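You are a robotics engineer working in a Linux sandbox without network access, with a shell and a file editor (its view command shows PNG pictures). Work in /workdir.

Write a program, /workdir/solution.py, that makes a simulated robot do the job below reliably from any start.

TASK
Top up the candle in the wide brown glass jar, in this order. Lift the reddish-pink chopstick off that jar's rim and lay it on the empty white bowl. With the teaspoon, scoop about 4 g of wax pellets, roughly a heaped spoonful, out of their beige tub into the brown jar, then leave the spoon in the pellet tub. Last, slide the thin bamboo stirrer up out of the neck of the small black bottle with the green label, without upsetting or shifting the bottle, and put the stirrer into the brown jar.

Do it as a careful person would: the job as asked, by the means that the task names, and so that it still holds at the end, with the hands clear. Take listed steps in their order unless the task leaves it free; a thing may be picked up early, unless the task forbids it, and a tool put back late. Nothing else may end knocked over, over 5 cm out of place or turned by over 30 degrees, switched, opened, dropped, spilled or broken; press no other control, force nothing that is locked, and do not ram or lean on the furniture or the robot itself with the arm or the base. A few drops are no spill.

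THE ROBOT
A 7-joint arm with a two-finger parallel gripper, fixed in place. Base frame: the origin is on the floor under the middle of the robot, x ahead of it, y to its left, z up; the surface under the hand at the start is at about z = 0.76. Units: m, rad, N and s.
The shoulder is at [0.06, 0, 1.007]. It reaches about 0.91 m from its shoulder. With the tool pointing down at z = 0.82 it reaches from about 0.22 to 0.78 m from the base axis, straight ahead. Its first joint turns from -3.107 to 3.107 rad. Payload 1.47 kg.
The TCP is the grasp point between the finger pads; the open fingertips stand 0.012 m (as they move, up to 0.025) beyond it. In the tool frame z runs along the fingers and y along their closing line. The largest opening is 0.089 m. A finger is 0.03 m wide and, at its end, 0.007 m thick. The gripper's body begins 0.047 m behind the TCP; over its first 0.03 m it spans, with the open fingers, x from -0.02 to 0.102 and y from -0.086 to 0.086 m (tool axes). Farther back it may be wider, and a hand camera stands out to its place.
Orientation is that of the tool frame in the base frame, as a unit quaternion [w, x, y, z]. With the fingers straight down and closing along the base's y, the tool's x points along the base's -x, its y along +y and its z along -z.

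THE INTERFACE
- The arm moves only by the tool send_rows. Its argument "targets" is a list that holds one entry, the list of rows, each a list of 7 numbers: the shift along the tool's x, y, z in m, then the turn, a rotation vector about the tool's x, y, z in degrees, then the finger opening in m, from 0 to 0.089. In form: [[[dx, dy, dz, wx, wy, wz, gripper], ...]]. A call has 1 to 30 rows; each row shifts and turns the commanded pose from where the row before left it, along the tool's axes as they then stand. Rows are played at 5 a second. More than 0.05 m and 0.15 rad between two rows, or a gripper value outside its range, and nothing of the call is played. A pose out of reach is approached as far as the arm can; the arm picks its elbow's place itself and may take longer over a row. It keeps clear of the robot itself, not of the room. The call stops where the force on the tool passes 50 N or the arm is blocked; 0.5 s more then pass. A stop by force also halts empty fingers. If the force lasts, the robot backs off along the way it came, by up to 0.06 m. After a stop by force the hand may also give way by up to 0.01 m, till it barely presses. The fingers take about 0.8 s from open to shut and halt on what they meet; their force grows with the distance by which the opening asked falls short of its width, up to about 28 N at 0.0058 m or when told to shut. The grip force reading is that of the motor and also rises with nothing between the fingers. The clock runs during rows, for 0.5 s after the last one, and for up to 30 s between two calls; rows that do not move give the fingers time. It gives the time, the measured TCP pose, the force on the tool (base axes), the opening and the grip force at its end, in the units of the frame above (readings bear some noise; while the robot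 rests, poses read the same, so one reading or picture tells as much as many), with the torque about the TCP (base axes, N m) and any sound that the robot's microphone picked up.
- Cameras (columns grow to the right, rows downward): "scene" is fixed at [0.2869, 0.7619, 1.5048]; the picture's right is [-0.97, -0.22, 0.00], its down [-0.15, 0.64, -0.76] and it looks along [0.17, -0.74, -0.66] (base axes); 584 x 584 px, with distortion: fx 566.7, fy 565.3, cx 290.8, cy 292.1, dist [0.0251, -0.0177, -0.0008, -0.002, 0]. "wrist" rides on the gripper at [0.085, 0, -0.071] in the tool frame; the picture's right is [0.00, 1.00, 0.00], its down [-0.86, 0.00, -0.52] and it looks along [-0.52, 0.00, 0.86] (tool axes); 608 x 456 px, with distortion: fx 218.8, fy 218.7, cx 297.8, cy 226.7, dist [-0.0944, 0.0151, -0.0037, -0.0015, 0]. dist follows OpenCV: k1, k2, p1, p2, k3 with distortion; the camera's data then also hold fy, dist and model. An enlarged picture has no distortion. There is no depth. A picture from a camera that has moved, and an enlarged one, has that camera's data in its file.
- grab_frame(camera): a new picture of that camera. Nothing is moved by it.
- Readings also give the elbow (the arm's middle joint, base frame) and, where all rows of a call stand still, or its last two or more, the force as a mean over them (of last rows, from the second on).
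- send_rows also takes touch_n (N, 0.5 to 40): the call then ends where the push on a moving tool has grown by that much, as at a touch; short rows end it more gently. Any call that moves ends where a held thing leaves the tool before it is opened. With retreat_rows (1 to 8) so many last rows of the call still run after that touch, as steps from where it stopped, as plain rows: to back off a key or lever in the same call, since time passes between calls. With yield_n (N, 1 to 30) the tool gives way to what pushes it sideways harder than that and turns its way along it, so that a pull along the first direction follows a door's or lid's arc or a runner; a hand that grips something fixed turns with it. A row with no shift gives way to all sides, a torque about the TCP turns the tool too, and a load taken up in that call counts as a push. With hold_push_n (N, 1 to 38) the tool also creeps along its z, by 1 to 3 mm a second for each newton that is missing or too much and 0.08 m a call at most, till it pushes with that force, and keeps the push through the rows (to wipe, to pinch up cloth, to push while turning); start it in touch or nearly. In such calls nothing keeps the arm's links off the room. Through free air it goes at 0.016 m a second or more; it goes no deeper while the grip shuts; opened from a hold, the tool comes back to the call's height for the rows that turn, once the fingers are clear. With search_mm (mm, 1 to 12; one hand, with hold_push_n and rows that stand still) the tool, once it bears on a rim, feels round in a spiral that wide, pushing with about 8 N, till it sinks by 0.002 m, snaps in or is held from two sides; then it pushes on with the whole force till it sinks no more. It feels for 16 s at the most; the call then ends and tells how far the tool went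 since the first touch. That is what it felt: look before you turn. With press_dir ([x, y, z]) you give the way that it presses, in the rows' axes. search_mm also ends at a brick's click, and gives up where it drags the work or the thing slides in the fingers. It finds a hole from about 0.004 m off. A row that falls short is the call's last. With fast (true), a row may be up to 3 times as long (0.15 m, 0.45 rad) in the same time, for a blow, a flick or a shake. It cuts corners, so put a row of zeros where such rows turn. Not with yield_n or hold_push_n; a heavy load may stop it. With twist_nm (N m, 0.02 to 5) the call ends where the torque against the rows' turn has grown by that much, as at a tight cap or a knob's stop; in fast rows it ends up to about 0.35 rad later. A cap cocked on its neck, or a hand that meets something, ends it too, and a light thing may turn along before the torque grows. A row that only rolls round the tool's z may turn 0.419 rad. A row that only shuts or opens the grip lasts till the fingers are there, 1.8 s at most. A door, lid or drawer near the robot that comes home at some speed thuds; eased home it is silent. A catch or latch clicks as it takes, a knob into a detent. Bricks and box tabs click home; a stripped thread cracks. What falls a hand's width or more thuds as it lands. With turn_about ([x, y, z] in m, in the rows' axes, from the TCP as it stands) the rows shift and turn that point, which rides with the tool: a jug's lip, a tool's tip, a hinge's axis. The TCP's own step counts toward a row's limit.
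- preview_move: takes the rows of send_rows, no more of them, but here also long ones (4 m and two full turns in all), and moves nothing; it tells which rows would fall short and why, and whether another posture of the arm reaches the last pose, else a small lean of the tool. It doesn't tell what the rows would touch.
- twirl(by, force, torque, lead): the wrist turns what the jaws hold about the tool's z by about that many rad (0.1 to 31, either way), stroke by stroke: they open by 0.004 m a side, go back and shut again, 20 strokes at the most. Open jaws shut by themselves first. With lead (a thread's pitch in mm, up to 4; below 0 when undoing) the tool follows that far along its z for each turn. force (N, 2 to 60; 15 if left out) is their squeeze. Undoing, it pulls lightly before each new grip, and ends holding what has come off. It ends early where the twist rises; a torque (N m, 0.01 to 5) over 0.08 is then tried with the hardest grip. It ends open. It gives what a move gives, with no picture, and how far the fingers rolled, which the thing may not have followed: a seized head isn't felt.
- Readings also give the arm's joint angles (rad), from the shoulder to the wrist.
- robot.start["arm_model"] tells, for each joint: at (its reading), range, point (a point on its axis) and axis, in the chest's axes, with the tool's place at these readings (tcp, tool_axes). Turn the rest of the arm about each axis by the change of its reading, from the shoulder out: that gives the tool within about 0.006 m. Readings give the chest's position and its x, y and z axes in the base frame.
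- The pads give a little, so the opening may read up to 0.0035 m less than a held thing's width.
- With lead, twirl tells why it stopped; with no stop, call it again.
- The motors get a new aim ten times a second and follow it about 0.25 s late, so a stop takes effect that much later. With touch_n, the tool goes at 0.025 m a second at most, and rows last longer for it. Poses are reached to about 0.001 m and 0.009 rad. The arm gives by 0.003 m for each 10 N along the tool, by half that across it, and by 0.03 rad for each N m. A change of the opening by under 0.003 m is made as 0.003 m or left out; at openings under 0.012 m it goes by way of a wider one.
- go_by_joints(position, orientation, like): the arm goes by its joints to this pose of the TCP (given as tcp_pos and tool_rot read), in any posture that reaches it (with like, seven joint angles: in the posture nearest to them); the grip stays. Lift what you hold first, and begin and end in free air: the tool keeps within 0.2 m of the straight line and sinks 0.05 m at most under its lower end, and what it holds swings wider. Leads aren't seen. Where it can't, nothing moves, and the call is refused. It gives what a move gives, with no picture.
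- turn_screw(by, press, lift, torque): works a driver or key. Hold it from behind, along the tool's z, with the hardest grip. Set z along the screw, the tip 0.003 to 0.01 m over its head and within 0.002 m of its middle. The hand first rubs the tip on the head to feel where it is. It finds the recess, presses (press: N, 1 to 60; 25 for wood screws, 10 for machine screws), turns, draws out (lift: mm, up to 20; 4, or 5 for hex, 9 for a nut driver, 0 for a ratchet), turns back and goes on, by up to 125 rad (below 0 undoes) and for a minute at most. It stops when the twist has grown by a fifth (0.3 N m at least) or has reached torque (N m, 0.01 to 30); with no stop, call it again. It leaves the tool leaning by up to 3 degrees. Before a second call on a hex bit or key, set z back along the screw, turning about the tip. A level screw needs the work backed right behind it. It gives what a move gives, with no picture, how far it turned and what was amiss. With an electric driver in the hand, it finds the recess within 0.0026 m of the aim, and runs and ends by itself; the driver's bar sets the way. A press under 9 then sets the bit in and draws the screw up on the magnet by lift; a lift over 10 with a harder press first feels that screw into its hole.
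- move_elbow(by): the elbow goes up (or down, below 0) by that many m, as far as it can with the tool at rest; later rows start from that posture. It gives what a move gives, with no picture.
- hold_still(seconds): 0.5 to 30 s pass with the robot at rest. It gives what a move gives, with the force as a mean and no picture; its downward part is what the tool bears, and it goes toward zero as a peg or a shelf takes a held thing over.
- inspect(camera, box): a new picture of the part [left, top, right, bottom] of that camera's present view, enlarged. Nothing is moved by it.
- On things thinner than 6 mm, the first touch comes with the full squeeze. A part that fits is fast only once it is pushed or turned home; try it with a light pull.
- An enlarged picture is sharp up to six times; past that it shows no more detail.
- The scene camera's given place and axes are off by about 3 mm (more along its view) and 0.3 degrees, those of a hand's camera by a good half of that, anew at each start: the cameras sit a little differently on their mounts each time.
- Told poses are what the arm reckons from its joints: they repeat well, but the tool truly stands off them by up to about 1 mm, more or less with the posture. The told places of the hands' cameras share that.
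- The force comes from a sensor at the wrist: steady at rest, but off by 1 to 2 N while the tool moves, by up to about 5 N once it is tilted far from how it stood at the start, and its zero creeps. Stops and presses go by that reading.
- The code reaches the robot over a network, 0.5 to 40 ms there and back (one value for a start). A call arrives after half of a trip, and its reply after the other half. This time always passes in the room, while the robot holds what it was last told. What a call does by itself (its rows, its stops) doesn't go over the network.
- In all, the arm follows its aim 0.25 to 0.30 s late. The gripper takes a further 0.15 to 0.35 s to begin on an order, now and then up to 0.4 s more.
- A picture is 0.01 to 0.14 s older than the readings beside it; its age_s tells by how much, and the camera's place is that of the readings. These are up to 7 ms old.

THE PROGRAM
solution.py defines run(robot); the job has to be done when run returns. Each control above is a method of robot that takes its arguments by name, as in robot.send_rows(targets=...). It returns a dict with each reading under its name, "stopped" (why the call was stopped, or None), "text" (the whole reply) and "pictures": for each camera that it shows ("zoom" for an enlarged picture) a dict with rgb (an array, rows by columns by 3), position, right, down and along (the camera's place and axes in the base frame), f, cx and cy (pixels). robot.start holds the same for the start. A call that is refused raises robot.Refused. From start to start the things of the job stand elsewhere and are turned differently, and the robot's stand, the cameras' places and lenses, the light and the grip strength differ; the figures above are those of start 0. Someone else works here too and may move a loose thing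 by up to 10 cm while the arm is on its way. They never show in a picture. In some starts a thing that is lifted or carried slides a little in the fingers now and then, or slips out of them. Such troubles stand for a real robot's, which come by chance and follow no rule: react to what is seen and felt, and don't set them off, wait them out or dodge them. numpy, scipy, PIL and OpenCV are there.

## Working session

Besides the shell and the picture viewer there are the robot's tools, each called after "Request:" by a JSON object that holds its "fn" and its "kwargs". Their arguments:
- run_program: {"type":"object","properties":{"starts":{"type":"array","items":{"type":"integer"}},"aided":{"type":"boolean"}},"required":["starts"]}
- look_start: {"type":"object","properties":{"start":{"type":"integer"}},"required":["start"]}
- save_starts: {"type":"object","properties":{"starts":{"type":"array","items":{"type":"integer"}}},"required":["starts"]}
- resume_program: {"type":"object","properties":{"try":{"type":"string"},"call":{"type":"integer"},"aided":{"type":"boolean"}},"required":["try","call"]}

Start 0 reads:
time_s: 0.0
tcp_pos: [0.3499, -0.3126, 1.1167]
tool_rot: [0.0, 0.0, 1.0, 0.0]
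contact_force: [0.0, 0.0, 0.0]
torque: [0.0, 0.0, 0.0]
opening: 0.0887
grasp_force: 0.0
joint angles: [-0.438, -0.175, -0.342, 1.787, -0.058, 1.518, 2.37]
elbow: [0.051, -0.015, 1.3041]
chest position: [-0.0002, 0.0001, 1.0068]
chest axes: [[1.0, -0.0002, 0.0], [0.0002, 1.0, 0.0], [0.0, 0.0, 1.0]]
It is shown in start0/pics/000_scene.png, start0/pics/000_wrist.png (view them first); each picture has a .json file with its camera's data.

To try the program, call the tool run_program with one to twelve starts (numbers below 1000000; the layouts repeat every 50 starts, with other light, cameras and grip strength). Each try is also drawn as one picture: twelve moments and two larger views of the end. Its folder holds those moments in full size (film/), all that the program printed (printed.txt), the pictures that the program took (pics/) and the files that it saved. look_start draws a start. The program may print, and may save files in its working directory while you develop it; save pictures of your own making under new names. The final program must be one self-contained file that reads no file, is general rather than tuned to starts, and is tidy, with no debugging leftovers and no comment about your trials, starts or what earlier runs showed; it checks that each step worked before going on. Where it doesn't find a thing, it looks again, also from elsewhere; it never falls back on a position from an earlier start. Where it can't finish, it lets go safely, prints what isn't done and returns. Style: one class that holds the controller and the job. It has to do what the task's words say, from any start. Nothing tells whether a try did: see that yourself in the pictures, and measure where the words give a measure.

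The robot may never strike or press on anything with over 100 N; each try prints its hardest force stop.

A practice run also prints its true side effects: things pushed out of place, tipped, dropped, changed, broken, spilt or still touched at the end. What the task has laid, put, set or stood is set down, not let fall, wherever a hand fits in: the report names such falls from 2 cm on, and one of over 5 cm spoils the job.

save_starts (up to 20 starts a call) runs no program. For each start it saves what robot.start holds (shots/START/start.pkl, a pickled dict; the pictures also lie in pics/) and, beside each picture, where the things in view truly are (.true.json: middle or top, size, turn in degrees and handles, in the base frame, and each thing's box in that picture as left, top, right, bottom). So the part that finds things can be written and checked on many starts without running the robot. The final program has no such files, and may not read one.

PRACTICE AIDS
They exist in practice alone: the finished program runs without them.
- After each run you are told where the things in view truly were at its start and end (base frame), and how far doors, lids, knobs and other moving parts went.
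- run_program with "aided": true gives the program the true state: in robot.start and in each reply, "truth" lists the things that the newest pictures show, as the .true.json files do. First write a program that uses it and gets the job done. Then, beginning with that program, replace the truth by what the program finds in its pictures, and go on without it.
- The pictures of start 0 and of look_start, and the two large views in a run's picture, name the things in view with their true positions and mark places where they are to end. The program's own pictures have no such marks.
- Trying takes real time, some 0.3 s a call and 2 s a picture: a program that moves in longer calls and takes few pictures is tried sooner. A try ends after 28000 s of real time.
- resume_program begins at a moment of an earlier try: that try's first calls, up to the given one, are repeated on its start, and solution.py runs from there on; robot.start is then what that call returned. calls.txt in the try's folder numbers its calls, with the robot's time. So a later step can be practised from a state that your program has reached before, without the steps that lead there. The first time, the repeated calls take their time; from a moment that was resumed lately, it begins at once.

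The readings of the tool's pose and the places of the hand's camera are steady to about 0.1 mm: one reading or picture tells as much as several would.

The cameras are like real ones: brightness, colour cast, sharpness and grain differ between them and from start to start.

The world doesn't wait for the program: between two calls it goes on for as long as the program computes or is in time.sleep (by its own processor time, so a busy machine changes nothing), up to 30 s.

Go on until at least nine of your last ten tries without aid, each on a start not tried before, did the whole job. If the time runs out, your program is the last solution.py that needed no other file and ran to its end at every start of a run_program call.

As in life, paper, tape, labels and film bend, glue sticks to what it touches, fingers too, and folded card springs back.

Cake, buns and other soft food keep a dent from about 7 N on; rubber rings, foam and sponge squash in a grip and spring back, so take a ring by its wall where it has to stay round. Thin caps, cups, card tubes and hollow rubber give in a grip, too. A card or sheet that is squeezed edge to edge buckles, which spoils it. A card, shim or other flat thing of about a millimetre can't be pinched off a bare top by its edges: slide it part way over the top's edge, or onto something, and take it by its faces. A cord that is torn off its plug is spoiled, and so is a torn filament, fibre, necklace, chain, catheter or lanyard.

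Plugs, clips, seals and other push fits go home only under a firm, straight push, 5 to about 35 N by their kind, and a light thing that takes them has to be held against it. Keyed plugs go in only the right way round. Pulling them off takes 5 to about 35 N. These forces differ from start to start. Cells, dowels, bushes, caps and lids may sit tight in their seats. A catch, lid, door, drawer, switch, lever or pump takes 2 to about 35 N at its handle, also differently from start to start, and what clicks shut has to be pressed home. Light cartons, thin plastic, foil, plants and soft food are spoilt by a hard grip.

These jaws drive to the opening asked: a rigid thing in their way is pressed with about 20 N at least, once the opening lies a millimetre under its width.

```bash
cd /workdir; ls -laR . | head -50; cat start0/pics/*.json; nproc; free -g; python3 -c "import numpy, scipy, cv2, PIL; print(numpy.__version__, scipy.__version__, cv2.__version__, PIL.__version__)"; python3 --version
```

```text
.:
total 16
drwxr-xr-x  4 agent agent 4096 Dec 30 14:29 .
drwxr-xr-x 22 root  root  4096 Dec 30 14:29 ..
drwxr-xr-x  2 agent agent 4096 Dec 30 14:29 pics
drwxr-xr-x  3 agent agent 4096 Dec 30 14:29 start0

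./pics:
total 8
drwxr-xr-x 2 agent agent 4096 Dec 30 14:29 .
drwxr-xr-x 4 agent agent 4096 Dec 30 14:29 ..

./start0:
total 12
drwxr-xr-x 3 agent agent 4096 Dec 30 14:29 .
drwxr-xr-x 4 agent agent 4096 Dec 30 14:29 ..
drwxr-xr-x 2 agent agent 4096 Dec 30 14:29 pics

./start0/pics:
total 824
drwxr-xr-x 2 agent agent   4096 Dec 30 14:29 .
drwxr-xr-x 3 agent agent   4096 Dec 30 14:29 ..
-rw-r--r-- 1 agent agent    276 Jan  1  1970 000_scene.json
-rw-r--r-- 1 agent agent 478505 Jan  1  1970 000_scene.png
-rw-r--r-- 1 agent agent    276 Jan  1  1970 000_wrist.json
-rw-r--r-- 1 agent agent 346425 Jan  1  1970 000_wrist.png
{"position": [0.2869, 0.7619, 1.5048], "right": [-0.9746, -0.224, 0.0], "down": [-0.1468, 0.6388, -0.7552], "along": [0.1692, -0.736, -0.6554], "f": 566.7, "cx": 290.8, "cy": 292.1, "fy": 565.3, "dist": [0.0251, -0.0177, -0.0008, -0.002, 0], "model": "radial", "age_s": 0.019}{"position": [0.2644, -0.3128, 1.1875], "right": [0.0006, 1.0, 0.0013], "down": [0.8555, -0.0012, 0.5179], "along": [0.5179, 0.0009, -0.8555], "f": 218.8, "cx": 297.8, "cy": 226.7, "fy": 218.7, "dist": [-0.0944, 0.0151, -0.0037, -0.0015, 0], "model": "radial", "age_s": 0.028}2
               total        used        free      shared  buff/cache   available
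Mem:               3           0           3           0           0           3
Swap:              0           0           0
2.3.5 1.16.1 4.12.0 12.3.0
Python 3.13.15
```

View /workdir/start0/pics/000_scene.png

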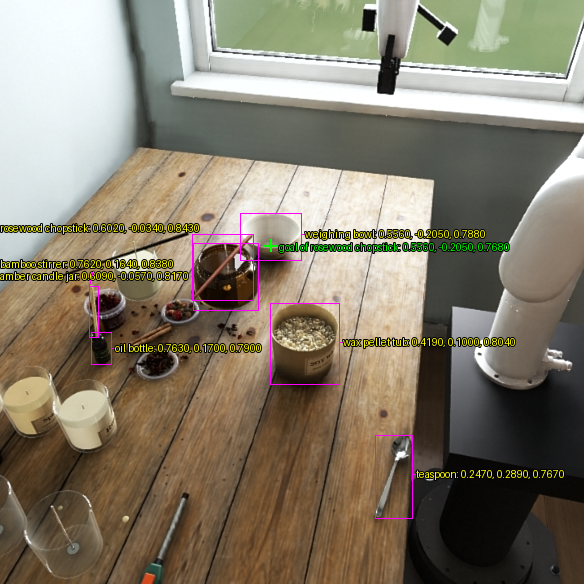

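View /workdir/start0/pics/000_wrist.png

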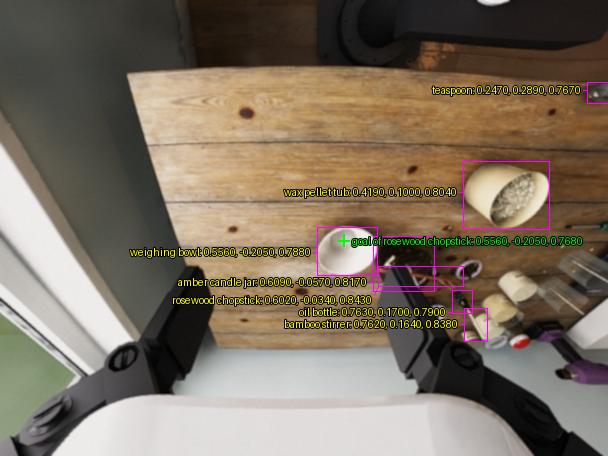

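Request:
{"fn": "save_starts", "kwargs": {"starts": [0,1,2,3,4,5,6,7,8,9,10,11,12,13,14,15,16,17,18,19]}}

```text
shots/0: start.pkl, pics/000_scene.true.json, pics/000_wrist.true.json
shots/1: start.pkl, pics/000_scene.true.json, pics/000_wrist.true.json
shots/2: start.pkl, pics/000_scene.true.json, pics/000_wrist.true.json
shots/3: start.pkl, pics/000_scene.true.json, pics/000_wrist.true.json
shots/4: start.pkl, pics/000_scene.true.json, pics/000_wrist.true.json
shots/5: start.pkl, pics/000_scene.true.json, pics/000_wrist.true.json
shots/6: start.pkl, pics/000_scene.true.json, pics/000_wrist.true.json
shots/7: start.pkl, pics/000_scene.true.json, pics/000_wrist.true.json
shots/8: start.pkl, pics/000_scene.true.json, pics/000_wrist.true.json
shots/9: start.pkl, pics/000_scene.true.json, pics/000_wrist.true.json
shots/10: start.pkl, pics/000_scene.true.json, pics/000_wrist.true.json
shots/11: start.pkl, pics/000_scene.true.json, pics/000_wrist.true.json
shots/12: start.pkl, pics/000_scene.true.json, pics/000_wrist.true.json
shots/13: start.pkl, pics/000_scene.true.json, pics/000_wrist.true.json
shots/14: start.pkl, pics/000_scene.true.json, pics/000_wrist.true.json
shots/15: start.pkl, pics/000_scene.true.json, pics/000_wrist.true.json
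shots/16: start.pkl, pics/000_scene.true.json, pics/000_wrist.true.json
shots/17: start.pkl, pics/000_scene.true.json, pics/000_wrist.true.json
shots/18: start.pkl, pics/000_scene.true.json, pics/000_wrist.true.json
shots/19: start.pkl, pics/000_scene.true.json, pics/000_wrist.true.json
```

```bash
cd /workdir; ls shots/0 shots/0/pics; cat shots/0/pics/000_scene.true.json; echo; cat shots/0/pics/000_wrist.true.json; echo; python3 -c "
import pickle
s=pickle.load(open('shots/0/start.pkl','rb'))
for k,v in s.items():
    if k=='pictures':
        for c,p in v.items():
            print(c,{a:(b if a!='rgb' else b.shape) for a,b in p.items()})
    else: print(k,repr(v))
"
```

```text
shots/0:
pics
start.pkl

shots/0/pics:
000_scene.json
000_scene.png
000_scene.true.json
000_wrist.json
000_wrist.png
000_wrist.true.json
{"time_s": 0.0, "things": [{"name": "rosewood chopstick", "centre": [0.602, -0.034, 0.843], "size": [0.215, 0.008, 0.008], "yaw": 77.0, "tilt": 0, "foot_top_z": [0.838, 0.848], "box": [192, 234, 253, 300]}, {"name": "weighing bowl", "centre": [0.556, -0.205, 0.788], "size": [0.128, 0.128, 0.056], "yaw": -90.0, "tilt": 0, "foot_top_z": [0.76, 0.816], "box": [240, 213, 301, 260]}, {"name": "teaspoon", "centre": [0.247, 0.289, 0.767], "size": [0.14, 0.029, 0.014], "yaw": -102.0, "tilt": 0, "foot_top_z": [0.76, 0.774], "handles": [[0.251, 0.308, 0.767]], "box": [375, 435, 412, 518]}, {"name": "wax pellet tub", "centre": [0.419, 0.1, 0.804], "size": [0.114, 0.114, 0.088], "yaw": -124.0, "tilt": 0, "foot_top_z": [0.76, 0.848], "box": [270, 303, 339, 384]}, {"name": "amber candle jar", "centre": [0.609, -0.057, 0.817], "size": [0.124, 0.123, 0.113], "yaw": -90.0, "tilt": 0, "foot_top_z": [0.76, 0.873], "box": [193, 243, 258, 310]}, {"name": "bamboo stirrer", "centre":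 [0.762, 0.164, 0.838], "size": [0.15, 0.005, 0.005], "yaw": 78.0, "tilt": 79, "foot_top_z": [0.764, 0.912], "box": [89, 286, 98, 337]}, {"name": "oil bottle", "centre": [0.763, 0.17, 0.79], "size": [0.026, 0.026, 0.06], "yaw": -102.0, "tilt": 0, "foot_top_z": [0.76, 0.82], "box": [91, 332, 111, 364]}]}
{"time_s": 0.0, "things": [{"name": "rosewood chopstick", "centre": [0.602, -0.034, 0.843], "size": [0.215, 0.008, 0.008], "yaw": 77.0, "tilt": 0, "foot_top_z": [0.838, 0.848], "box": [378, 266, 463, 286]}, {"name": "weighing bowl", "centre": [0.556, -0.205, 0.788], "size": [0.128, 0.128, 0.056], "yaw": -90.0, "tilt": 0, "foot_top_z": [0.76, 0.816], "box": [317, 227, 377, 275]}, {"name": "teaspoon", "centre": [0.247, 0.289, 0.767], "size": [0.14, 0.029, 0.014], "yaw": -102.0, "tilt": 0, "foot_top_z": [0.76, 0.774], "handles": [[0.251, 0.308, 0.767]], "box": [587, 82, 614, 103]}, {"name": "wax pellet tub", "centre": [0.419, 0.1, 0.804], "size": [0.114, 0.114, 0.088], "yaw": -124.0, "tilt": 0, "foot_top_z": [0.76, 0.848], "box": [463, 161, 549, 229]}, {"name": "amber candle jar", "centre": [0.609, -0.057, 0.817], "size": [0.124, 0.123, 0.113], "yaw": -90.0, "tilt": 0, "foot_top_z": [0.76, 0.873], "box": [373, 236, 434, 291]}, {"name": "bamboo stirrer", "centre": [0.762, 0.164, 0.838], "size": [0.15, 0.005, 0.005], "yaw": 78.0, "tilt": 79, "foot_top_z": [0.764, 0.912], "box": [464, 308, 487, 341]}, {"name": "oil bottle", "centre": [0.763, 0.17, 0.79], "size": [0.026, 0.026, 0.06], "yaw": -102.0, "tilt": 0, "foot_top_z": [0.76, 0.82], "box": [452, 290, 472, 313]}]}
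stopped None
text 'time_s: 0.0\ntcp_pos: [0.3499, -0.3126, 1.1167]\ntool_rot: [0.0, 0.0, 1.0, 0.0]\ncontact_force: [0.0, 0.0, 0.0]\ntorque: [0.0, 0.0, 0.0]\nopening: 0.0887\ngrasp_force: 0.0\njoint angles: [-0.438, -0.175, -0.342, 1.787, -0.058, 1.518, 2.37]\nelbow: [0.051, -0.015, 1.3041]\nchest position: [-0.0002, 0.0001, 1.0068]\nchest axes: [[1.0, -0.0002, 0.0], [0.0002, 1.0, 0.0], [0.0, 0.0, 1.0]]'
time_s 0.0
tcp_pos [0.3499, -0.3126, 1.1167]
tool_rot [0.0, 0.0, 1.0, 0.0]
contact_force [0.0, 0.0, 0.0]
torque [0.0, 0.0, 0.0]
opening 0.0887
grasp_force 0.0
joint angles [-0.438, -0.175, -0.342, 1.787, -0.058, 1.518, 2.37]
elbow [0.051, -0.015, 1.3041]
chest position [-0.0002, 0.0001, 1.0068]
chest axes [[1.0, -0.0002, 0.0], [0.0002, 1.0, 0.0], [0.0, 0.0, 1.0]]
scene {'position': array([0.2869, 0.7619, 1.5048]), 'right': array([-0.9746, -0.224 ,  0.    ]), 'down': array([-0.1468,  0.6388, -0.7552]), 'along': array([ 0.1692, -0.736 , -0.6554]), 'f': 566.7, 'cx': 290.8, 'cy': 292.1, 'fy': 565.3, 'dist': array([ 0.0251, -0.0177, -0.0008, -0.002 ,  0.    ]), 'model': 'radial', 'age_s': 0.019, 'rgb': (584, 584, 3)}
wrist {'position': array([ 0.2644, -0.3128,  1.1875]), 'right': array([6.0e-04, 1.0e+00, 1.3e-03]), 'down': array([ 0.8555, -0.0012,  0.5179]), 'along': array([ 0.5179,  0.0009, -0.8555]), 'f': 218.8, 'cx': 297.8, 'cy': 226.7, 'fy': 218.7, 'dist': array([-0.0944,  0.0151, -0.0037, -0.0015,  0.    ]), 'model': 'radial', 'age_s': 0.028, 'rgb': (456, 608, 3)}
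arm_model {'at': [-0.43808, -0.17471, -0.34156, 1.78774, -0.05829, 1.51896, 2.36981], 'range': [[-3.05433, 3.05433], [-2.02458, 2.05949], [-3.05433, 3.05433], [-0.05236, 3.15905], [-3.05433, 3.05433], [-1.65806, 3.10669], [-3.05433, 3.05433]], 'point': [[0.06, 0.0, 0.0], [0.06, 0.0, 0.0], [0.0139, 0.0216, 0.2885], [0.0505, -0.015, 0.2971], [0.2954, -0.2596, 0.3566], [0.2954, -0.2596, 0.3566], [0.3498, -0.3126, 0.2596]], 'axis': [[0.0, 0.0, 1.0], [0.4242, 0.9056, 0.0], [-0.1574, 0.0737, 0.9848], [0.6984, 0.7133, 0.0582], [0.7157, -0.6965, -0.0519], [0.6975, 0.7166, 0.0001], [-0.0001, 0.0001, -1.0]], 'slides': [False, False, False, False, False, False, False], 'tcp': [0.3498, -0.3126, 0.1098], 'tool_axes': [[-1.0, 0.0001, 0.0001], [0.0001, 1.0, 0.0001], [-0.0001, 0.0001, -1.0]]}
```

Request:
{"fn": "save_starts", "kwargs": {"starts": [20,21,22,23,24,25,26,27,28,29,30,31,32,33,34,35,36,37,38,39]}}

```text
shots/20: start.pkl, pics/000_scene.true.json, pics/000_wrist.true.json
shots/21: start.pkl, pics/000_scene.true.json, pics/000_wrist.true.json
shots/22: start.pkl, pics/000_scene.true.json, pics/000_wrist.true.json
shots/23: start.pkl, pics/000_scene.true.json, pics/000_wrist.true.json
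shots/24: start.pkl, pics/000_scene.true.json, pics/000_wrist.true.json
shots/25: start.pkl, pics/000_scene.true.json, pics/000_wrist.true.json
shots/26: start.pkl, pics/000_scene.true.json, pics/000_wrist.true.json
shots/27: start.pkl, pics/000_scene.true.json, pics/000_wrist.true.json
shots/28: start.pkl, pics/000_scene.true.json, pics/000_wrist.true.json
shots/29: start.pkl, pics/000_scene.true.json, pics/000_wrist.true.json
shots/30: start.pkl, pics/000_scene.true.json, pics/000_wrist.true.json
shots/31: start.pkl, pics/000_scene.true.json, pics/000_wrist.true.json
shots/32: start.pkl, pics/000_scene.true.json, pics/000_wrist.true.json
shots/33: start.pkl, pics/000_scene.true.json, pics/000_wrist.true.json
shots/34: start.pkl, pics/000_scene.true.json, pics/000_wrist.true.json
shots/35: start.pkl, pics/000_scene.true.json, pics/000_wrist.true.json
shots/36: start.pkl, pics/000_scene.true.json, pics/000_wrist.true.json
shots/37: start.pkl, pics/000_scene.true.json, pics/000_wrist.true.json
shots/38: start.pkl, pics/000_scene.true.json, pics/000_wrist.true.json
shots/39: start.pkl, pics/000_scene.true.json, pics/000_wrist.true.json
```

```bash
cd /workdir; mkdir -p dev; cat > dev/summ.py <<'E'
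import json,pickle,glob,os,numpy as np
from PIL import Image
names=None
for s in range(50):
    if not os.path.exists(f'shots/{s}'): continue
    st=pickle.load(open(f'shots/{s}/start.pkl','rb'))
    th={}
    for c in ('scene','wrist'):
        for t in json.load(open(f'shots/{s}/pics/000_{c}.true.json'))['things']:
            th[t['name']]=t
    print(s,'tcp',st['tcp_pos'],st['tool_rot'],'cam',st['pictures']['scene']['position'],st['pictures']['scene']['f'],'chest',st['chest position'])
    for n in sorted(th):
        t=th[n]; print('    ',n,t['centre'],t['size'],t['yaw'],t['tilt'],t['foot_top_z'])
E
python3 dev/summ.py | head -170
```

```text
0 tcp [0.3499, -0.3126, 1.1167] [0.0, 0.0, 1.0, 0.0] cam [0.2869 0.7619 1.5048] 566.7 chest [-0.0002, 0.0001, 1.0068]
     amber candle jar [0.609, -0.057, 0.817] [0.124, 0.123, 0.113] -90.0 0 [0.76, 0.873]
     bamboo stirrer [0.762, 0.164, 0.838] [0.15, 0.005, 0.005] 78.0 79 [0.764, 0.912]
     oil bottle [0.763, 0.17, 0.79] [0.026, 0.026, 0.06] -102.0 0 [0.76, 0.82]
     rosewood chopstick [0.602, -0.034, 0.843] [0.215, 0.008, 0.008] 77.0 0 [0.838, 0.848]
     teaspoon [0.247, 0.289, 0.767] [0.14, 0.029, 0.014] -102.0 0 [0.76, 0.774]
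     wax pellet tub [0.419, 0.1, 0.804] [0.114, 0.114, 0.088] -124.0 0 [0.76, 0.848]
     weighing bowl [0.556, -0.205, 0.788] [0.128, 0.128, 0.056] -90.0 0 [0.76, 0.816]
1 tcp [0.3921, 0.3628, 1.0887] [0.0, 0.0, 1.0, 0.0] cam [0.8083 0.4935 1.6876] 555.4 chest [0.0, -0.0001, 1.0069]
     amber candle jar [0.307, 0.709, 0.817] [0.124, 0.123, 0.113] 0.0 0 [0.76, 0.873]
     bamboo stirrer [0.085, 0.862, 0.838] [0.15, 0.005, 0.005] 168.0 79 [0.764, 0.912]
     oil bottle [0.079, 0.863, 0.79] [0.026, 0.026, 0.06] -12.0 0 [0.76, 0.82]
     rosewood chopstick [0.284, 0.702, 0.843] [0.215, 0.008, 0.008] 168.0 0 [0.838, 0.848]
     teaspoon [0.054, 0.541, 0.767] [0.14, 0.029, 0.014] -74.0 0 [0.76, 0.774]
     wax pellet tub [0.43, 0.399, 0.804] [0.114, 0.114, 0.088] -155.0 0 [0.76, 0.848]
     weighing bowl [0.46, 0.579, 0.788] [0.128, 0.128, 0.056] -98.0 0 [0.76, 0.816]
2 tcp [0.46, 0.2086, 1.093] [-0.001, -0.001, 1.0, 0.001] cam [-0.6715  0.9546  1.641 ] 780.3 chest [-0.0, 0.0, 1.0071]
     amber candle jar [0.257, 0.659, 0.817] [0.124, 0.123, 0.113] 0.0 0 [0.76, 0.873]
     bamboo stirrer [0.035, 0.812, 0.838] [0.15, 0.005, 0.005] 168.0 79 [0.764, 0.912]
     oil bottle [0.029, 0.813, 0.79] [0.026, 0.026, 0.06] -12.0 0 [0.76, 0.82]
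     rosewood chopstick [0.234, 0.652, 0.843] [0.215, 0.008, 0.008] 168.0 0 [0.838, 0.848]
     teaspoon [0.035, 0.518, 0.767] [0.14, 0.029, 0.014] -30.0 0 [0.76, 0.774]
     wax pellet tub [0.22, 0.429, 0.804] [0.114, 0.114, 0.088] 151.0 0 [0.76, 0.848]
     weighing bowl [0.429, 0.581, 0.788] [0.128, 0.128, 0.056] 132.0 0 [0.76, 0.816]
3 tcp [0.3868, -0.0604, 1.1168] [0.0, 0.001, 1.0, 0.0] cam [-0.2603 -0.6133  1.4884] 518.0 chest [-0.0002, 0.0001, 1.0071]
     amber candle jar [0.609, -0.257, 0.817] [0.124, 0.123, 0.113] -90.0 0 [0.76, 0.873]
     bamboo stirrer [0.762, -0.036, 0.838] [0.15, 0.005, 0.005] 78.0 79 [0.764, 0.912]
     oil bottle [0.763, -0.03, 0.79] [0.026, 0.026, 0.06] -102.0 0 [0.76, 0.82]
     rose petal [0.587, -0.152, 0.763] [0.016, 0.016, 0.006] -57.0 0 [0.76, 0.766]
     rosewood chopstick [0.602, -0.234, 0.843] [0.215, 0.008, 0.008] 77.0 0 [0.838, 0.848]
     star anise [0.658, -0.018, 0.767] [0.019, 0.032, 0.01] -73.0 34 [0.758, 0.777]
     teaspoon [0.377, -0.222, 0.767] [0.14, 0.029, 0.014] 94.0 0 [0.76, 0.774]
     wax pellet tub [0.299, -0.039, 0.804] [0.114, 0.114, 0.088] 161.0 0 [0.76, 0.848]
     weighing bowl [0.471, -0.427, 0.788] [0.128, 0.128, 0.056] 142.0 0 [0.76, 0.816]
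4 tcp [0.3936, 0.0696, 1.0999] [0.0, 0.001, 1.0, -0.001] cam [ 0.8216 -0.8152  1.4838] 599.9 chest [0.0001, 0.0, 1.0071]
     amber candle jar [0.609, -0.307, 0.817] [0.124, 0.123, 0.113] -90.0 0 [0.76, 0.873]
     bamboo stirrer [0.762, -0.086, 0.838] [0.15, 0.005, 0.005] 78.0 79 [0.764, 0.912]
     candle lighter [0.525, 0.237, 0.769] [0.21, 0.027, 0.018] -90.0 0 [0.76, 0.778]Traceback (most recent call last):
  File "/workdir/dev/summ.py", line 13, in <module>
    t=th[n]; print('    ',n,t['centre'],t['size'],t['yaw'],t['tilt'],t['foot_top_z'])
                                        ~^^^^^^^^
KeyError: 'size'
```

Request:
{"fn": "save_starts", "kwargs": {"starts": [40,41,42,43,44,45,46,47,48,49]}}

```text
shots/40: start.pkl, pics/000_scene.true.json, pics/000_wrist.true.json
shots/41: start.pkl, pics/000_scene.true.json, pics/000_wrist.true.json
shots/42: start.pkl, pics/000_scene.true.json, pics/000_wrist.true.json
shots/43: start.pkl, pics/000_scene.true.json, pics/000_wrist.true.json
shots/44: start.pkl, pics/000_scene.true.json, pics/000_wrist.true.json
shots/45: start.pkl, pics/000_scene.true.json, pics/000_wrist.true.json
shots/46: start.pkl, pics/000_scene.true.json, pics/000_wrist.true.json
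shots/47: start.pkl, pics/000_scene.true.json, pics/000_wrist.true.json
shots/48: start.pkl, pics/000_scene.true.json, pics/000_wrist.true.json
shots/49: start.pkl, pics/000_scene.true.json, pics/000_wrist.true.json
```

```bash
cd /workdir; cat > dev/summ.py <<'E'
import json,pickle,glob,os,numpy as np
from PIL import Image
K={'amber candle jar':'jar','bamboo stirrer':'stir','oil bottle':'bot','rosewood chopstick':'chop','teaspoon':'spoon','wax pellet tub':'tub','weighing bowl':'bowl'}
oth=set()
for s in range(50):
    if not os.path.exists(f'shots/{s}'): continue
    st=pickle.load(open(f'shots/{s}/start.pkl','rb'))
    th={}
    for c in ('scene','wrist'):
        for t in json.load(open(f'shots/{s}/pics/000_{c}.true.json'))['things']:
            th[t['name']]=t
    o=f"{s:2d} tcp{np.round(st['tcp_pos'],2).tolist()} cam{np.round(st['pictures']['scene']['position'],2).tolist()}"
    for n,k in K.items():
        t=th.get(n)
        o+= f" {k}({t['centre'][0]:.2f},{t['centre'][1]:.2f},{t['yaw']:.0f})" if t else f' {k}(-)'
    oth|=set(th)-set(K)
    print(o)
print(oth)
E
python3 dev/summ.py
```

```text
 0 tcp[0.35, -0.31, 1.12] cam[0.29, 0.76, 1.5] jar(0.61,-0.06,-90) stir(0.76,0.16,78) bot(0.76,0.17,-102) chop(0.60,-0.03,77) spoon(0.25,0.29,-102) tub(0.42,0.10,-124) bowl(0.56,-0.20,-90)
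 1 tcp[0.39, 0.36, 1.09] cam[0.81, 0.49, 1.69] jar(0.31,0.71,0) stir(0.09,0.86,168) bot(0.08,0.86,-12) chop(0.28,0.70,168) spoon(0.05,0.54,-74) tub(0.43,0.40,-155) bowl(0.46,0.58,-98)
 2 tcp[0.46, 0.21, 1.09] cam[-0.67, 0.95, 1.64] jar(0.26,0.66,0) stir(0.04,0.81,168) bot(0.03,0.81,-12) chop(0.23,0.65,168) spoon(0.04,0.52,-30) tub(0.22,0.43,151) bowl(0.43,0.58,132)
 3 tcp[0.39, -0.06, 1.12] cam[-0.26, -0.61, 1.49] jar(0.61,-0.26,-90) stir(0.76,-0.04,78) bot(0.76,-0.03,-102) chop(0.60,-0.23,77) spoon(0.38,-0.22,94) tub(0.30,-0.04,161) bowl(0.47,-0.43,142)
 4 tcp[0.39, 0.07, 1.1] cam[0.82, -0.82, 1.48] jar(0.61,-0.31,-90) stir(0.76,-0.09,78) bot(0.76,-0.08,-102) chop(0.60,-0.28,77) spoon(0.47,-0.28,-136) tub(0.28,-0.34,131) bowl(0.50,-0.46,3)
 5 tcp[-0.06, 0.51, 1.11] cam[0.84, 0.45, 1.58] jar(0.26,0.66,0) stir(0.04,0.81,168) bot(0.03,0.81,-12) chop(0.23,0.65,168) spoon(0.22,0.44,0) tub(0.45,0.42,-147) bowl(0.43,0.68,-176)
 6 tcp[0.39, -0.01, 1.16] cam[0.7, -0.76, 1.68] jar(0.61,-0.26,-90) stir(0.76,-0.04,78) bot(0.76,-0.03,-102) chop(0.60,-0.23,77) spoon(0.26,-0.18,-97) tub(0.35,-0.37,-129) bowl(0.54,-0.45,144)
 7 tcp[0.35, -0.1, 1.17] cam[0.13, -0.72, 1.66] jar(0.61,-0.36,-90) stir(0.76,-0.14,78) bot(0.76,-0.13,-102) chop(0.60,-0.33,77) spoon(0.47,-0.06,172) tub(0.40,-0.31,-61) bowl(0.68,-0.50,-95)
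 8 tcp[0.39, -0.13, 1.14] cam[0.88, 0.7, 1.42] jar(0.61,0.04,-90) stir(0.76,0.26,78) bot(0.76,0.27,-102) chop(0.60,0.07,77) spoon(0.45,0.02,-99) tub(0.39,-0.15,-102) bowl(0.72,-0.15,-114)
 9 tcp[0.39, 0.27, 1.16] cam[-0.32, 0.57, 1.64] jar(0.31,0.66,0) stir(0.09,0.81,168) bot(0.08,0.81,-12) chop(0.28,0.65,168) spoon(0.05,0.48,24) tub(0.21,0.34,-88) bowl(0.47,0.66,-57)
10 tcp[0.35, -0.36, 1.09] cam[0.64, -0.74, 1.69] jar(0.66,-0.31,-90) stir(0.81,-0.09,78) bot(0.81,-0.08,-102) chop(0.65,-0.28,77) spoon(0.34,0.06,-141) tub(0.33,-0.43,-170) bowl(0.58,-0.47,117)
11 tcp[0.39, 0.01, 1.17] cam[0.89, -0.64, 1.61] jar(0.61,-0.26,-90) stir(0.76,-0.04,78) bot(0.76,-0.03,-102) chop(0.60,-0.23,77) spoon(0.36,0.09,-55) tub(0.42,-0.12,133) bowl(0.59,-0.43,-120)
12 tcp[0.13, -0.43, 1.1] cam[0.51, 0.41, 1.43] jar(0.61,-0.36,-90) stir(0.76,-0.14,78) bot(0.76,-0.13,-102) chop(0.60,-0.33,77) spoon(0.39,-0.16,-63) tub(0.31,-0.45,137) bowl(0.55,-0.53,1)
13 tcp[0.17, 0.45, 1.09] cam[0.92, 0.13, 1.51] jar(0.31,0.66,0) stir(0.09,0.81,168) bot(0.08,0.81,-12) chop(0.28,0.65,168) spoon(0.13,0.36,50) tub(0.42,0.41,-173) bowl(0.49,0.59,-50)
14 tcp[0.29, 0.36, 1.19] cam[-0.26, 0.68, 1.62] jar(0.31,0.66,0) stir(0.09,0.81,168) bot(0.08,0.81,-12) chop(0.28,0.65,168) spoon(0.10,0.35,117) tub(0.25,0.43,-55) bowl(0.46,0.54,-14)
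15 tcp[-0.16, 0.36, 1.12] cam[-0.53, 0.79, 1.42] jar(0.26,0.71,0) stir(0.04,0.86,168) bot(0.03,0.86,-12) chop(0.23,0.70,168) spoon(0.05,0.35,2) tub(0.26,0.40,84) bowl(0.42,0.64,75)
16 tcp[0.2, -0.43, 1.1] cam[0.97, 0.73, 1.66] jar(0.66,-0.31,-90) stir(0.81,-0.09,78) bot(0.81,-0.08,-102) chop(0.65,-0.28,77) spoon(0.44,0.05,146) tub(0.40,-0.32,-158) bowl(0.71,-0.46,-170)
17 tcp[0.46, 0.22, 1.15] cam[0.81, -0.38, 1.57] jar(0.72,0.28,-45) stir(0.67,0.55,123) bot(0.67,0.55,-57) chop(0.70,0.30,123) spoon(0.24,0.31,-53) tub(0.48,0.06,67) bowl(0.80,0.10,-131)
18 tcp[0.07, 0.49, 1.13] cam[1.01, 0.7, 1.48] jar(0.31,0.66,0) stir(0.09,0.81,168) bot(0.08,0.81,-12) chop(0.28,0.65,168) spoon(0.23,0.49,166) tub(0.38,0.34,116) bowl(0.47,0.53,-89)
19 tcp[0.46, 0.07, 1.13] cam[-0.05, -0.72, 1.43] jar(0.66,-0.26,-90) stir(0.81,-0.04,78) bot(0.81,-0.03,-102) chop(0.65,-0.23,77) spoon(0.35,0.05,0) tub(0.47,-0.18,107) bowl(0.62,-0.42,-115)
20 tcp[0.48, -0.17, 1.18] cam[-0.32, -0.44, 1.65] jar(0.46,-0.47,-135) stir(0.73,-0.42,33) bot(0.73,-0.42,-147) chop(0.47,-0.45,33) spoon(0.50,0.02,-127) tub(0.18,-0.34,-79) bowl(0.42,-0.69,-92)
21 tcp[0.39, -0.04, 1.12] cam[0.67, -0.7, 1.73] jar(0.66,-0.21,-90) stir(0.81,0.01,78) bot(0.81,0.02,-102) chop(0.65,-0.18,77) spoon(0.41,0.16,-53) tub(0.35,-0.25,-117) bowl(0.71,-0.39,-57)
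22 tcp[0.46, 0.25, 1.15] cam[0.02, -0.66, 1.58] jar(0.61,-0.16,-90) stir(0.76,0.06,78) bot(0.76,0.07,-102) chop(0.60,-0.13,77) spoon(0.40,0.10,-45) tub(0.38,-0.30,-37) bowl(0.71,-0.33,98)
23 tcp[0.09, 0.51, 1.12] cam[0.99, 0.56, 1.56] jar(0.31,0.66,0) stir(0.09,0.81,168) bot(0.08,0.81,-12) chop(0.28,0.65,168) spoon(0.28,0.31,160) tub(0.09,0.40,146) bowl(0.49,0.69,-120)
24 tcp[-0.09, 0.44, 1.1] cam[-0.25, 0.94, 1.6] jar(0.26,0.71,0) stir(0.04,0.86,168) bot(0.03,0.86,-12) chop(0.23,0.70,168) spoon(0.13,0.39,37) tub(0.31,0.44,40) bowl(0.42,0.67,94)
25 tcp[0.15, 0.34, 1.1] cam[0.57, 0.1, 1.71] jar(0.26,0.71,0) stir(0.04,0.86,168) bot(0.03,0.86,-12) chop(0.23,0.70,168) spoon(0.22,0.53,62) tub(0.36,0.39,-179) bowl(0.41,0.58,3)
26 tcp[-0.05, 0.5, 1.12] cam[0.11, 1.06, 1.67] jar(0.31,0.71,0) stir(0.09,0.86,168) bot(0.08,0.86,-12) chop(0.28,0.70,168) spoon(0.02,0.43,47) tub(0.50,0.44,-158) bowl(0.49,0.70,14)
27 tcp[0.39, 0.04, 1.16] cam[0.72, -0.45, 1.55] jar(0.68,0.32,-45) stir(0.63,0.58,123) bot(0.63,0.59,-57) chop(0.66,0.33,123) spoon(0.20,0.28,128) tub(0.41,0.14,-86) bowl(0.81,0.19,111)
28 tcp[0.23, -0.36, 1.16] cam[0.88, 0.16, 1.63] jar(0.61,-0.36,-90) stir(0.76,-0.14,78) bot(0.76,-0.13,-102) chop(0.60,-0.33,78) spoon(0.25,-0.10,-111) tub(0.39,-0.12,-53) bowl(0.58,-0.52,-77)
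29 tcp[0.32, -0.36, 1.11] cam[0.72, 0.46, 1.61] jar(0.66,-0.31,-90) stir(0.81,-0.09,78) bot(0.81,-0.08,-102) chop(0.65,-0.28,77) spoon(0.34,0.07,117) tub(0.49,-0.51,-6) bowl(0.66,-0.47,-74)
30 tcp[0.36, -0.3, 1.16] cam[0.21, 0.35, 1.54] jar(0.61,-0.31,-90) stir(0.76,-0.09,78) bot(0.76,-0.08,-102) chop(0.60,-0.28,77) spoon(0.36,-0.16,-121) tub(0.30,-0.36,134) bowl(0.54,-0.46,-102)
31 tcp[0.39, 0.05, 1.1] cam[0.96, 0.4, 1.72] jar(0.68,0.32,-45) stir(0.63,0.58,123) bot(0.63,0.59,-57) chop(0.66,0.33,123) spoon(0.30,0.48,-43) tub(0.37,0.17,88) bowl(0.77,0.19,-55)
32 tcp[0.25, -0.4, 1.17] cam[0.51, 0.29, 1.62] jar(0.61,-0.31,-90) stir(0.76,-0.09,78) bot(0.76,-0.08,-102) chop(0.60,-0.28,77) spoon(0.31,-0.07,-155) tub(0.40,-0.25,-173) bowl(0.59,-0.47,158)
33 tcp[-0.01, 0.36, 1.19] cam[0.84, 0.73, 1.65] jar(0.26,0.66,0) stir(0.04,0.81,168) bot(0.03,0.81,-12) chop(0.23,0.65,168) spoon(0.04,0.34,-157) tub(0.43,0.34,12) bowl(0.43,0.75,112)
34 tcp[0.39, -0.26, 1.16] cam[0.81, -0.8, 1.67] jar(0.66,-0.31,-90) stir(0.81,-0.09,78) bot(0.81,-0.08,-102) chop(0.65,-0.28,77) spoon(0.29,-0.04,-97) tub(0.51,-0.11,-106) bowl(0.63,-0.49,55)
35 tcp[0.19, 0.5, 1.12] cam[0.87, 0.64, 1.61] jar(0.31,0.71,0) stir(0.09,0.86,168) bot(0.08,0.86,-12) chop(0.28,0.70,168) spoon(0.20,0.37,14) tub(0.14,0.56,178) bowl(0.47,0.66,158)
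36 tcp[0.37, -0.39, 1.11] cam[0.91, 0.37, 1.42] jar(0.61,-0.31,-90) stir(0.76,-0.09,78) bot(0.76,-0.08,-102) chop(0.60,-0.28,77) spoon(0.48,0.05,-164) tub(0.26,-0.11,177) bowl(0.53,-0.49,115)
37 tcp[0.28, -0.29, 1.1] cam[0.33, -0.67, 1.69] jar(0.66,-0.26,-90) stir(0.81,-0.04,78) bot(0.81,-0.03,-102) chop(0.65,-0.23,77) spoon(0.46,0.10,78) tub(0.43,-0.27,103) bowl(0.64,-0.43,-78)
38 tcp[-0.08, 0.37, 1.16] cam[0.78, 0.55, 1.65] jar(0.31,0.66,0) stir(0.09,0.81,168) bot(0.08,0.81,-12) chop(0.28,0.65,168) spoon(0.26,0.33,11) tub(0.49,0.36,-106) bowl(0.48,0.58,-99)
39 tcp[0.29, 0.13, 1.19] cam[0.91, 0.31, 1.56] jar(0.26,0.66,0) stir(0.04,0.81,168) bot(0.03,0.81,-12) chop(0.23,0.65,168) spoon(0.06,0.41,-130) tub(0.31,0.33,8) bowl(0.41,0.71,4)
40 tcp[0.02, 0.4, 1.16] cam[0.96, 0.56, 1.5] jar(0.31,0.66,0) stir(0.09,0.81,168) bot(0.08,0.81,-12) chop(0.28,0.65,168) spoon(0.15,0.34,68) tub(0.10,0.51,106) bowl(0.46,0.53,12)
41 tcp[0.38, -0.1, 1.1] cam[0.52, 0.78, 1.67] jar(0.68,0.32,-45) stir(0.63,0.58,123) bot(0.63,0.59,-57) chop(0.66,0.33,123) spoon(0.27,0.44,176) tub(0.43,0.09,107) bowl(0.72,0.12,-163)
42 tcp[0.05, 0.53, 1.08] cam[0.92, 0.35, 1.58] jar(0.36,0.66,0) stir(0.14,0.81,168) bot(0.13,0.81,-12) chop(0.33,0.65,168) spoon(-0.02,0.44,-26) tub(0.57,0.38,48) bowl(0.53,0.62,24)
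43 tcp[0.28, 0.36, 1.1] cam[-0.19, 0.89, 1.66] jar(0.31,0.66,0) stir(0.09,0.81,168) bot(0.08,0.81,-12) chop(0.28,0.65,168) spoon(0.33,0.37,57) tub(0.11,0.34,98) bowl(0.47,0.57,109)
44 tcp[0.39, 0.04, 1.09] cam[-0.15, 0.62, 1.52] jar(0.61,0.14,-90) stir(0.76,0.36,78) bot(0.76,0.37,-102) chop(0.60,0.17,77) spoon(0.27,0.23,122) tub(0.30,0.00,-131) bowl(0.70,-0.04,-71)
45 tcp[0.43, 0.28, 1.17] cam[-0.45, 0.27, 1.41] jar(0.31,0.66,0) stir(0.09,0.81,168) bot(0.08,0.81,-12) chop(0.28,0.65,168) spoon(0.07,0.49,-35) tub(0.45,0.36,59) bowl(0.48,0.62,165)
46 tcp[0.36, 0.06, 1.18] cam[-0.15, -0.83, 1.47] jar(0.61,-0.31,-90) stir(0.76,-0.09,78) bot(0.76,-0.08,-102) chop(0.60,-0.28,77) spoon(0.31,-0.17,20) tub(0.28,-0.46,23) bowl(0.69,-0.47,117)
47 tcp[0.34, 0.14, 1.09] cam[0.31, -0.7, 1.69] jar(0.66,-0.26,-90) stir(0.81,-0.04,78) bot(0.81,-0.03,-102) chop(0.65,-0.23,77) spoon(0.40,0.04,-66) tub(0.41,-0.32,-134) bowl(0.68,-0.45,-95)
48 tcp[0.38, 0.11, 1.19] cam[0.99, 0.21, 1.52] jar(0.66,-0.36,-90) stir(0.81,-0.14,78) bot(0.81,-0.13,-102) chop(0.65,-0.33,77) spoon(0.48,0.02,52) tub(0.36,-0.23,133) bowl(0.55,-0.53,-49)
49 tcp[0.21, 0.29, 1.13] cam[-0.78, 0.58, 1.64] jar(0.26,0.66,0) stir(0.04,0.81,168) bot(0.03,0.81,-12) chop(0.23,0.65,168) spoon(0.16,0.41,60) tub(0.42,0.39,-174) bowl(0.43,0.64,-34)
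{'rose petal', 'star anise', 'rose candle', 'rose bud', 'candle lighter', 'lighter key', 'star anise lid', 'wicked jar'}
```

```bash
cd /workdir; cat > dev/mont.py <<'E'
import sys
from PIL import Image, ImageDraw
def mont(files,out,cols,size=None,labels=None):
    ims=[Image.open(f).convert('RGB') for f in files]
    if size: ims=[i.resize((size,int(size*i.height/i.width)),Image.LANCZOS) for i in ims]
    w=max(i.width for i in ims);h=max(i.height for i in ims)
    rows=(len(ims)+cols-1)//cols
    M=Image.new('RGB',(w*cols,h*rows))
    d=ImageDraw.Draw(M)
    for k,i in enumerate(ims):
        M.paste(i,((k%cols)*w,(k//cols)*h))
        d.text(((k%cols)*w+3,(k//cols)*h+3),labels[k] if labels else files[k][-28:],fill=(255,0,255))
    M.save(out)
if __name__=='__main__':
    mont(sys.argv[4:],sys.argv[1],int(sys.argv[2]),int(sys.argv[3]) or None)
E
python3 dev/mont.py dev/m1.png 3 0 shots/{1,2,3,4,5,6,7,8,9}/pics/000_scene.png; python3 dev/mont.py dev/m2.png 3 0 shots/{1,2,3,4,5,6,7,8,9}/pics/000_wrist.png
```

```text
(no output)
```

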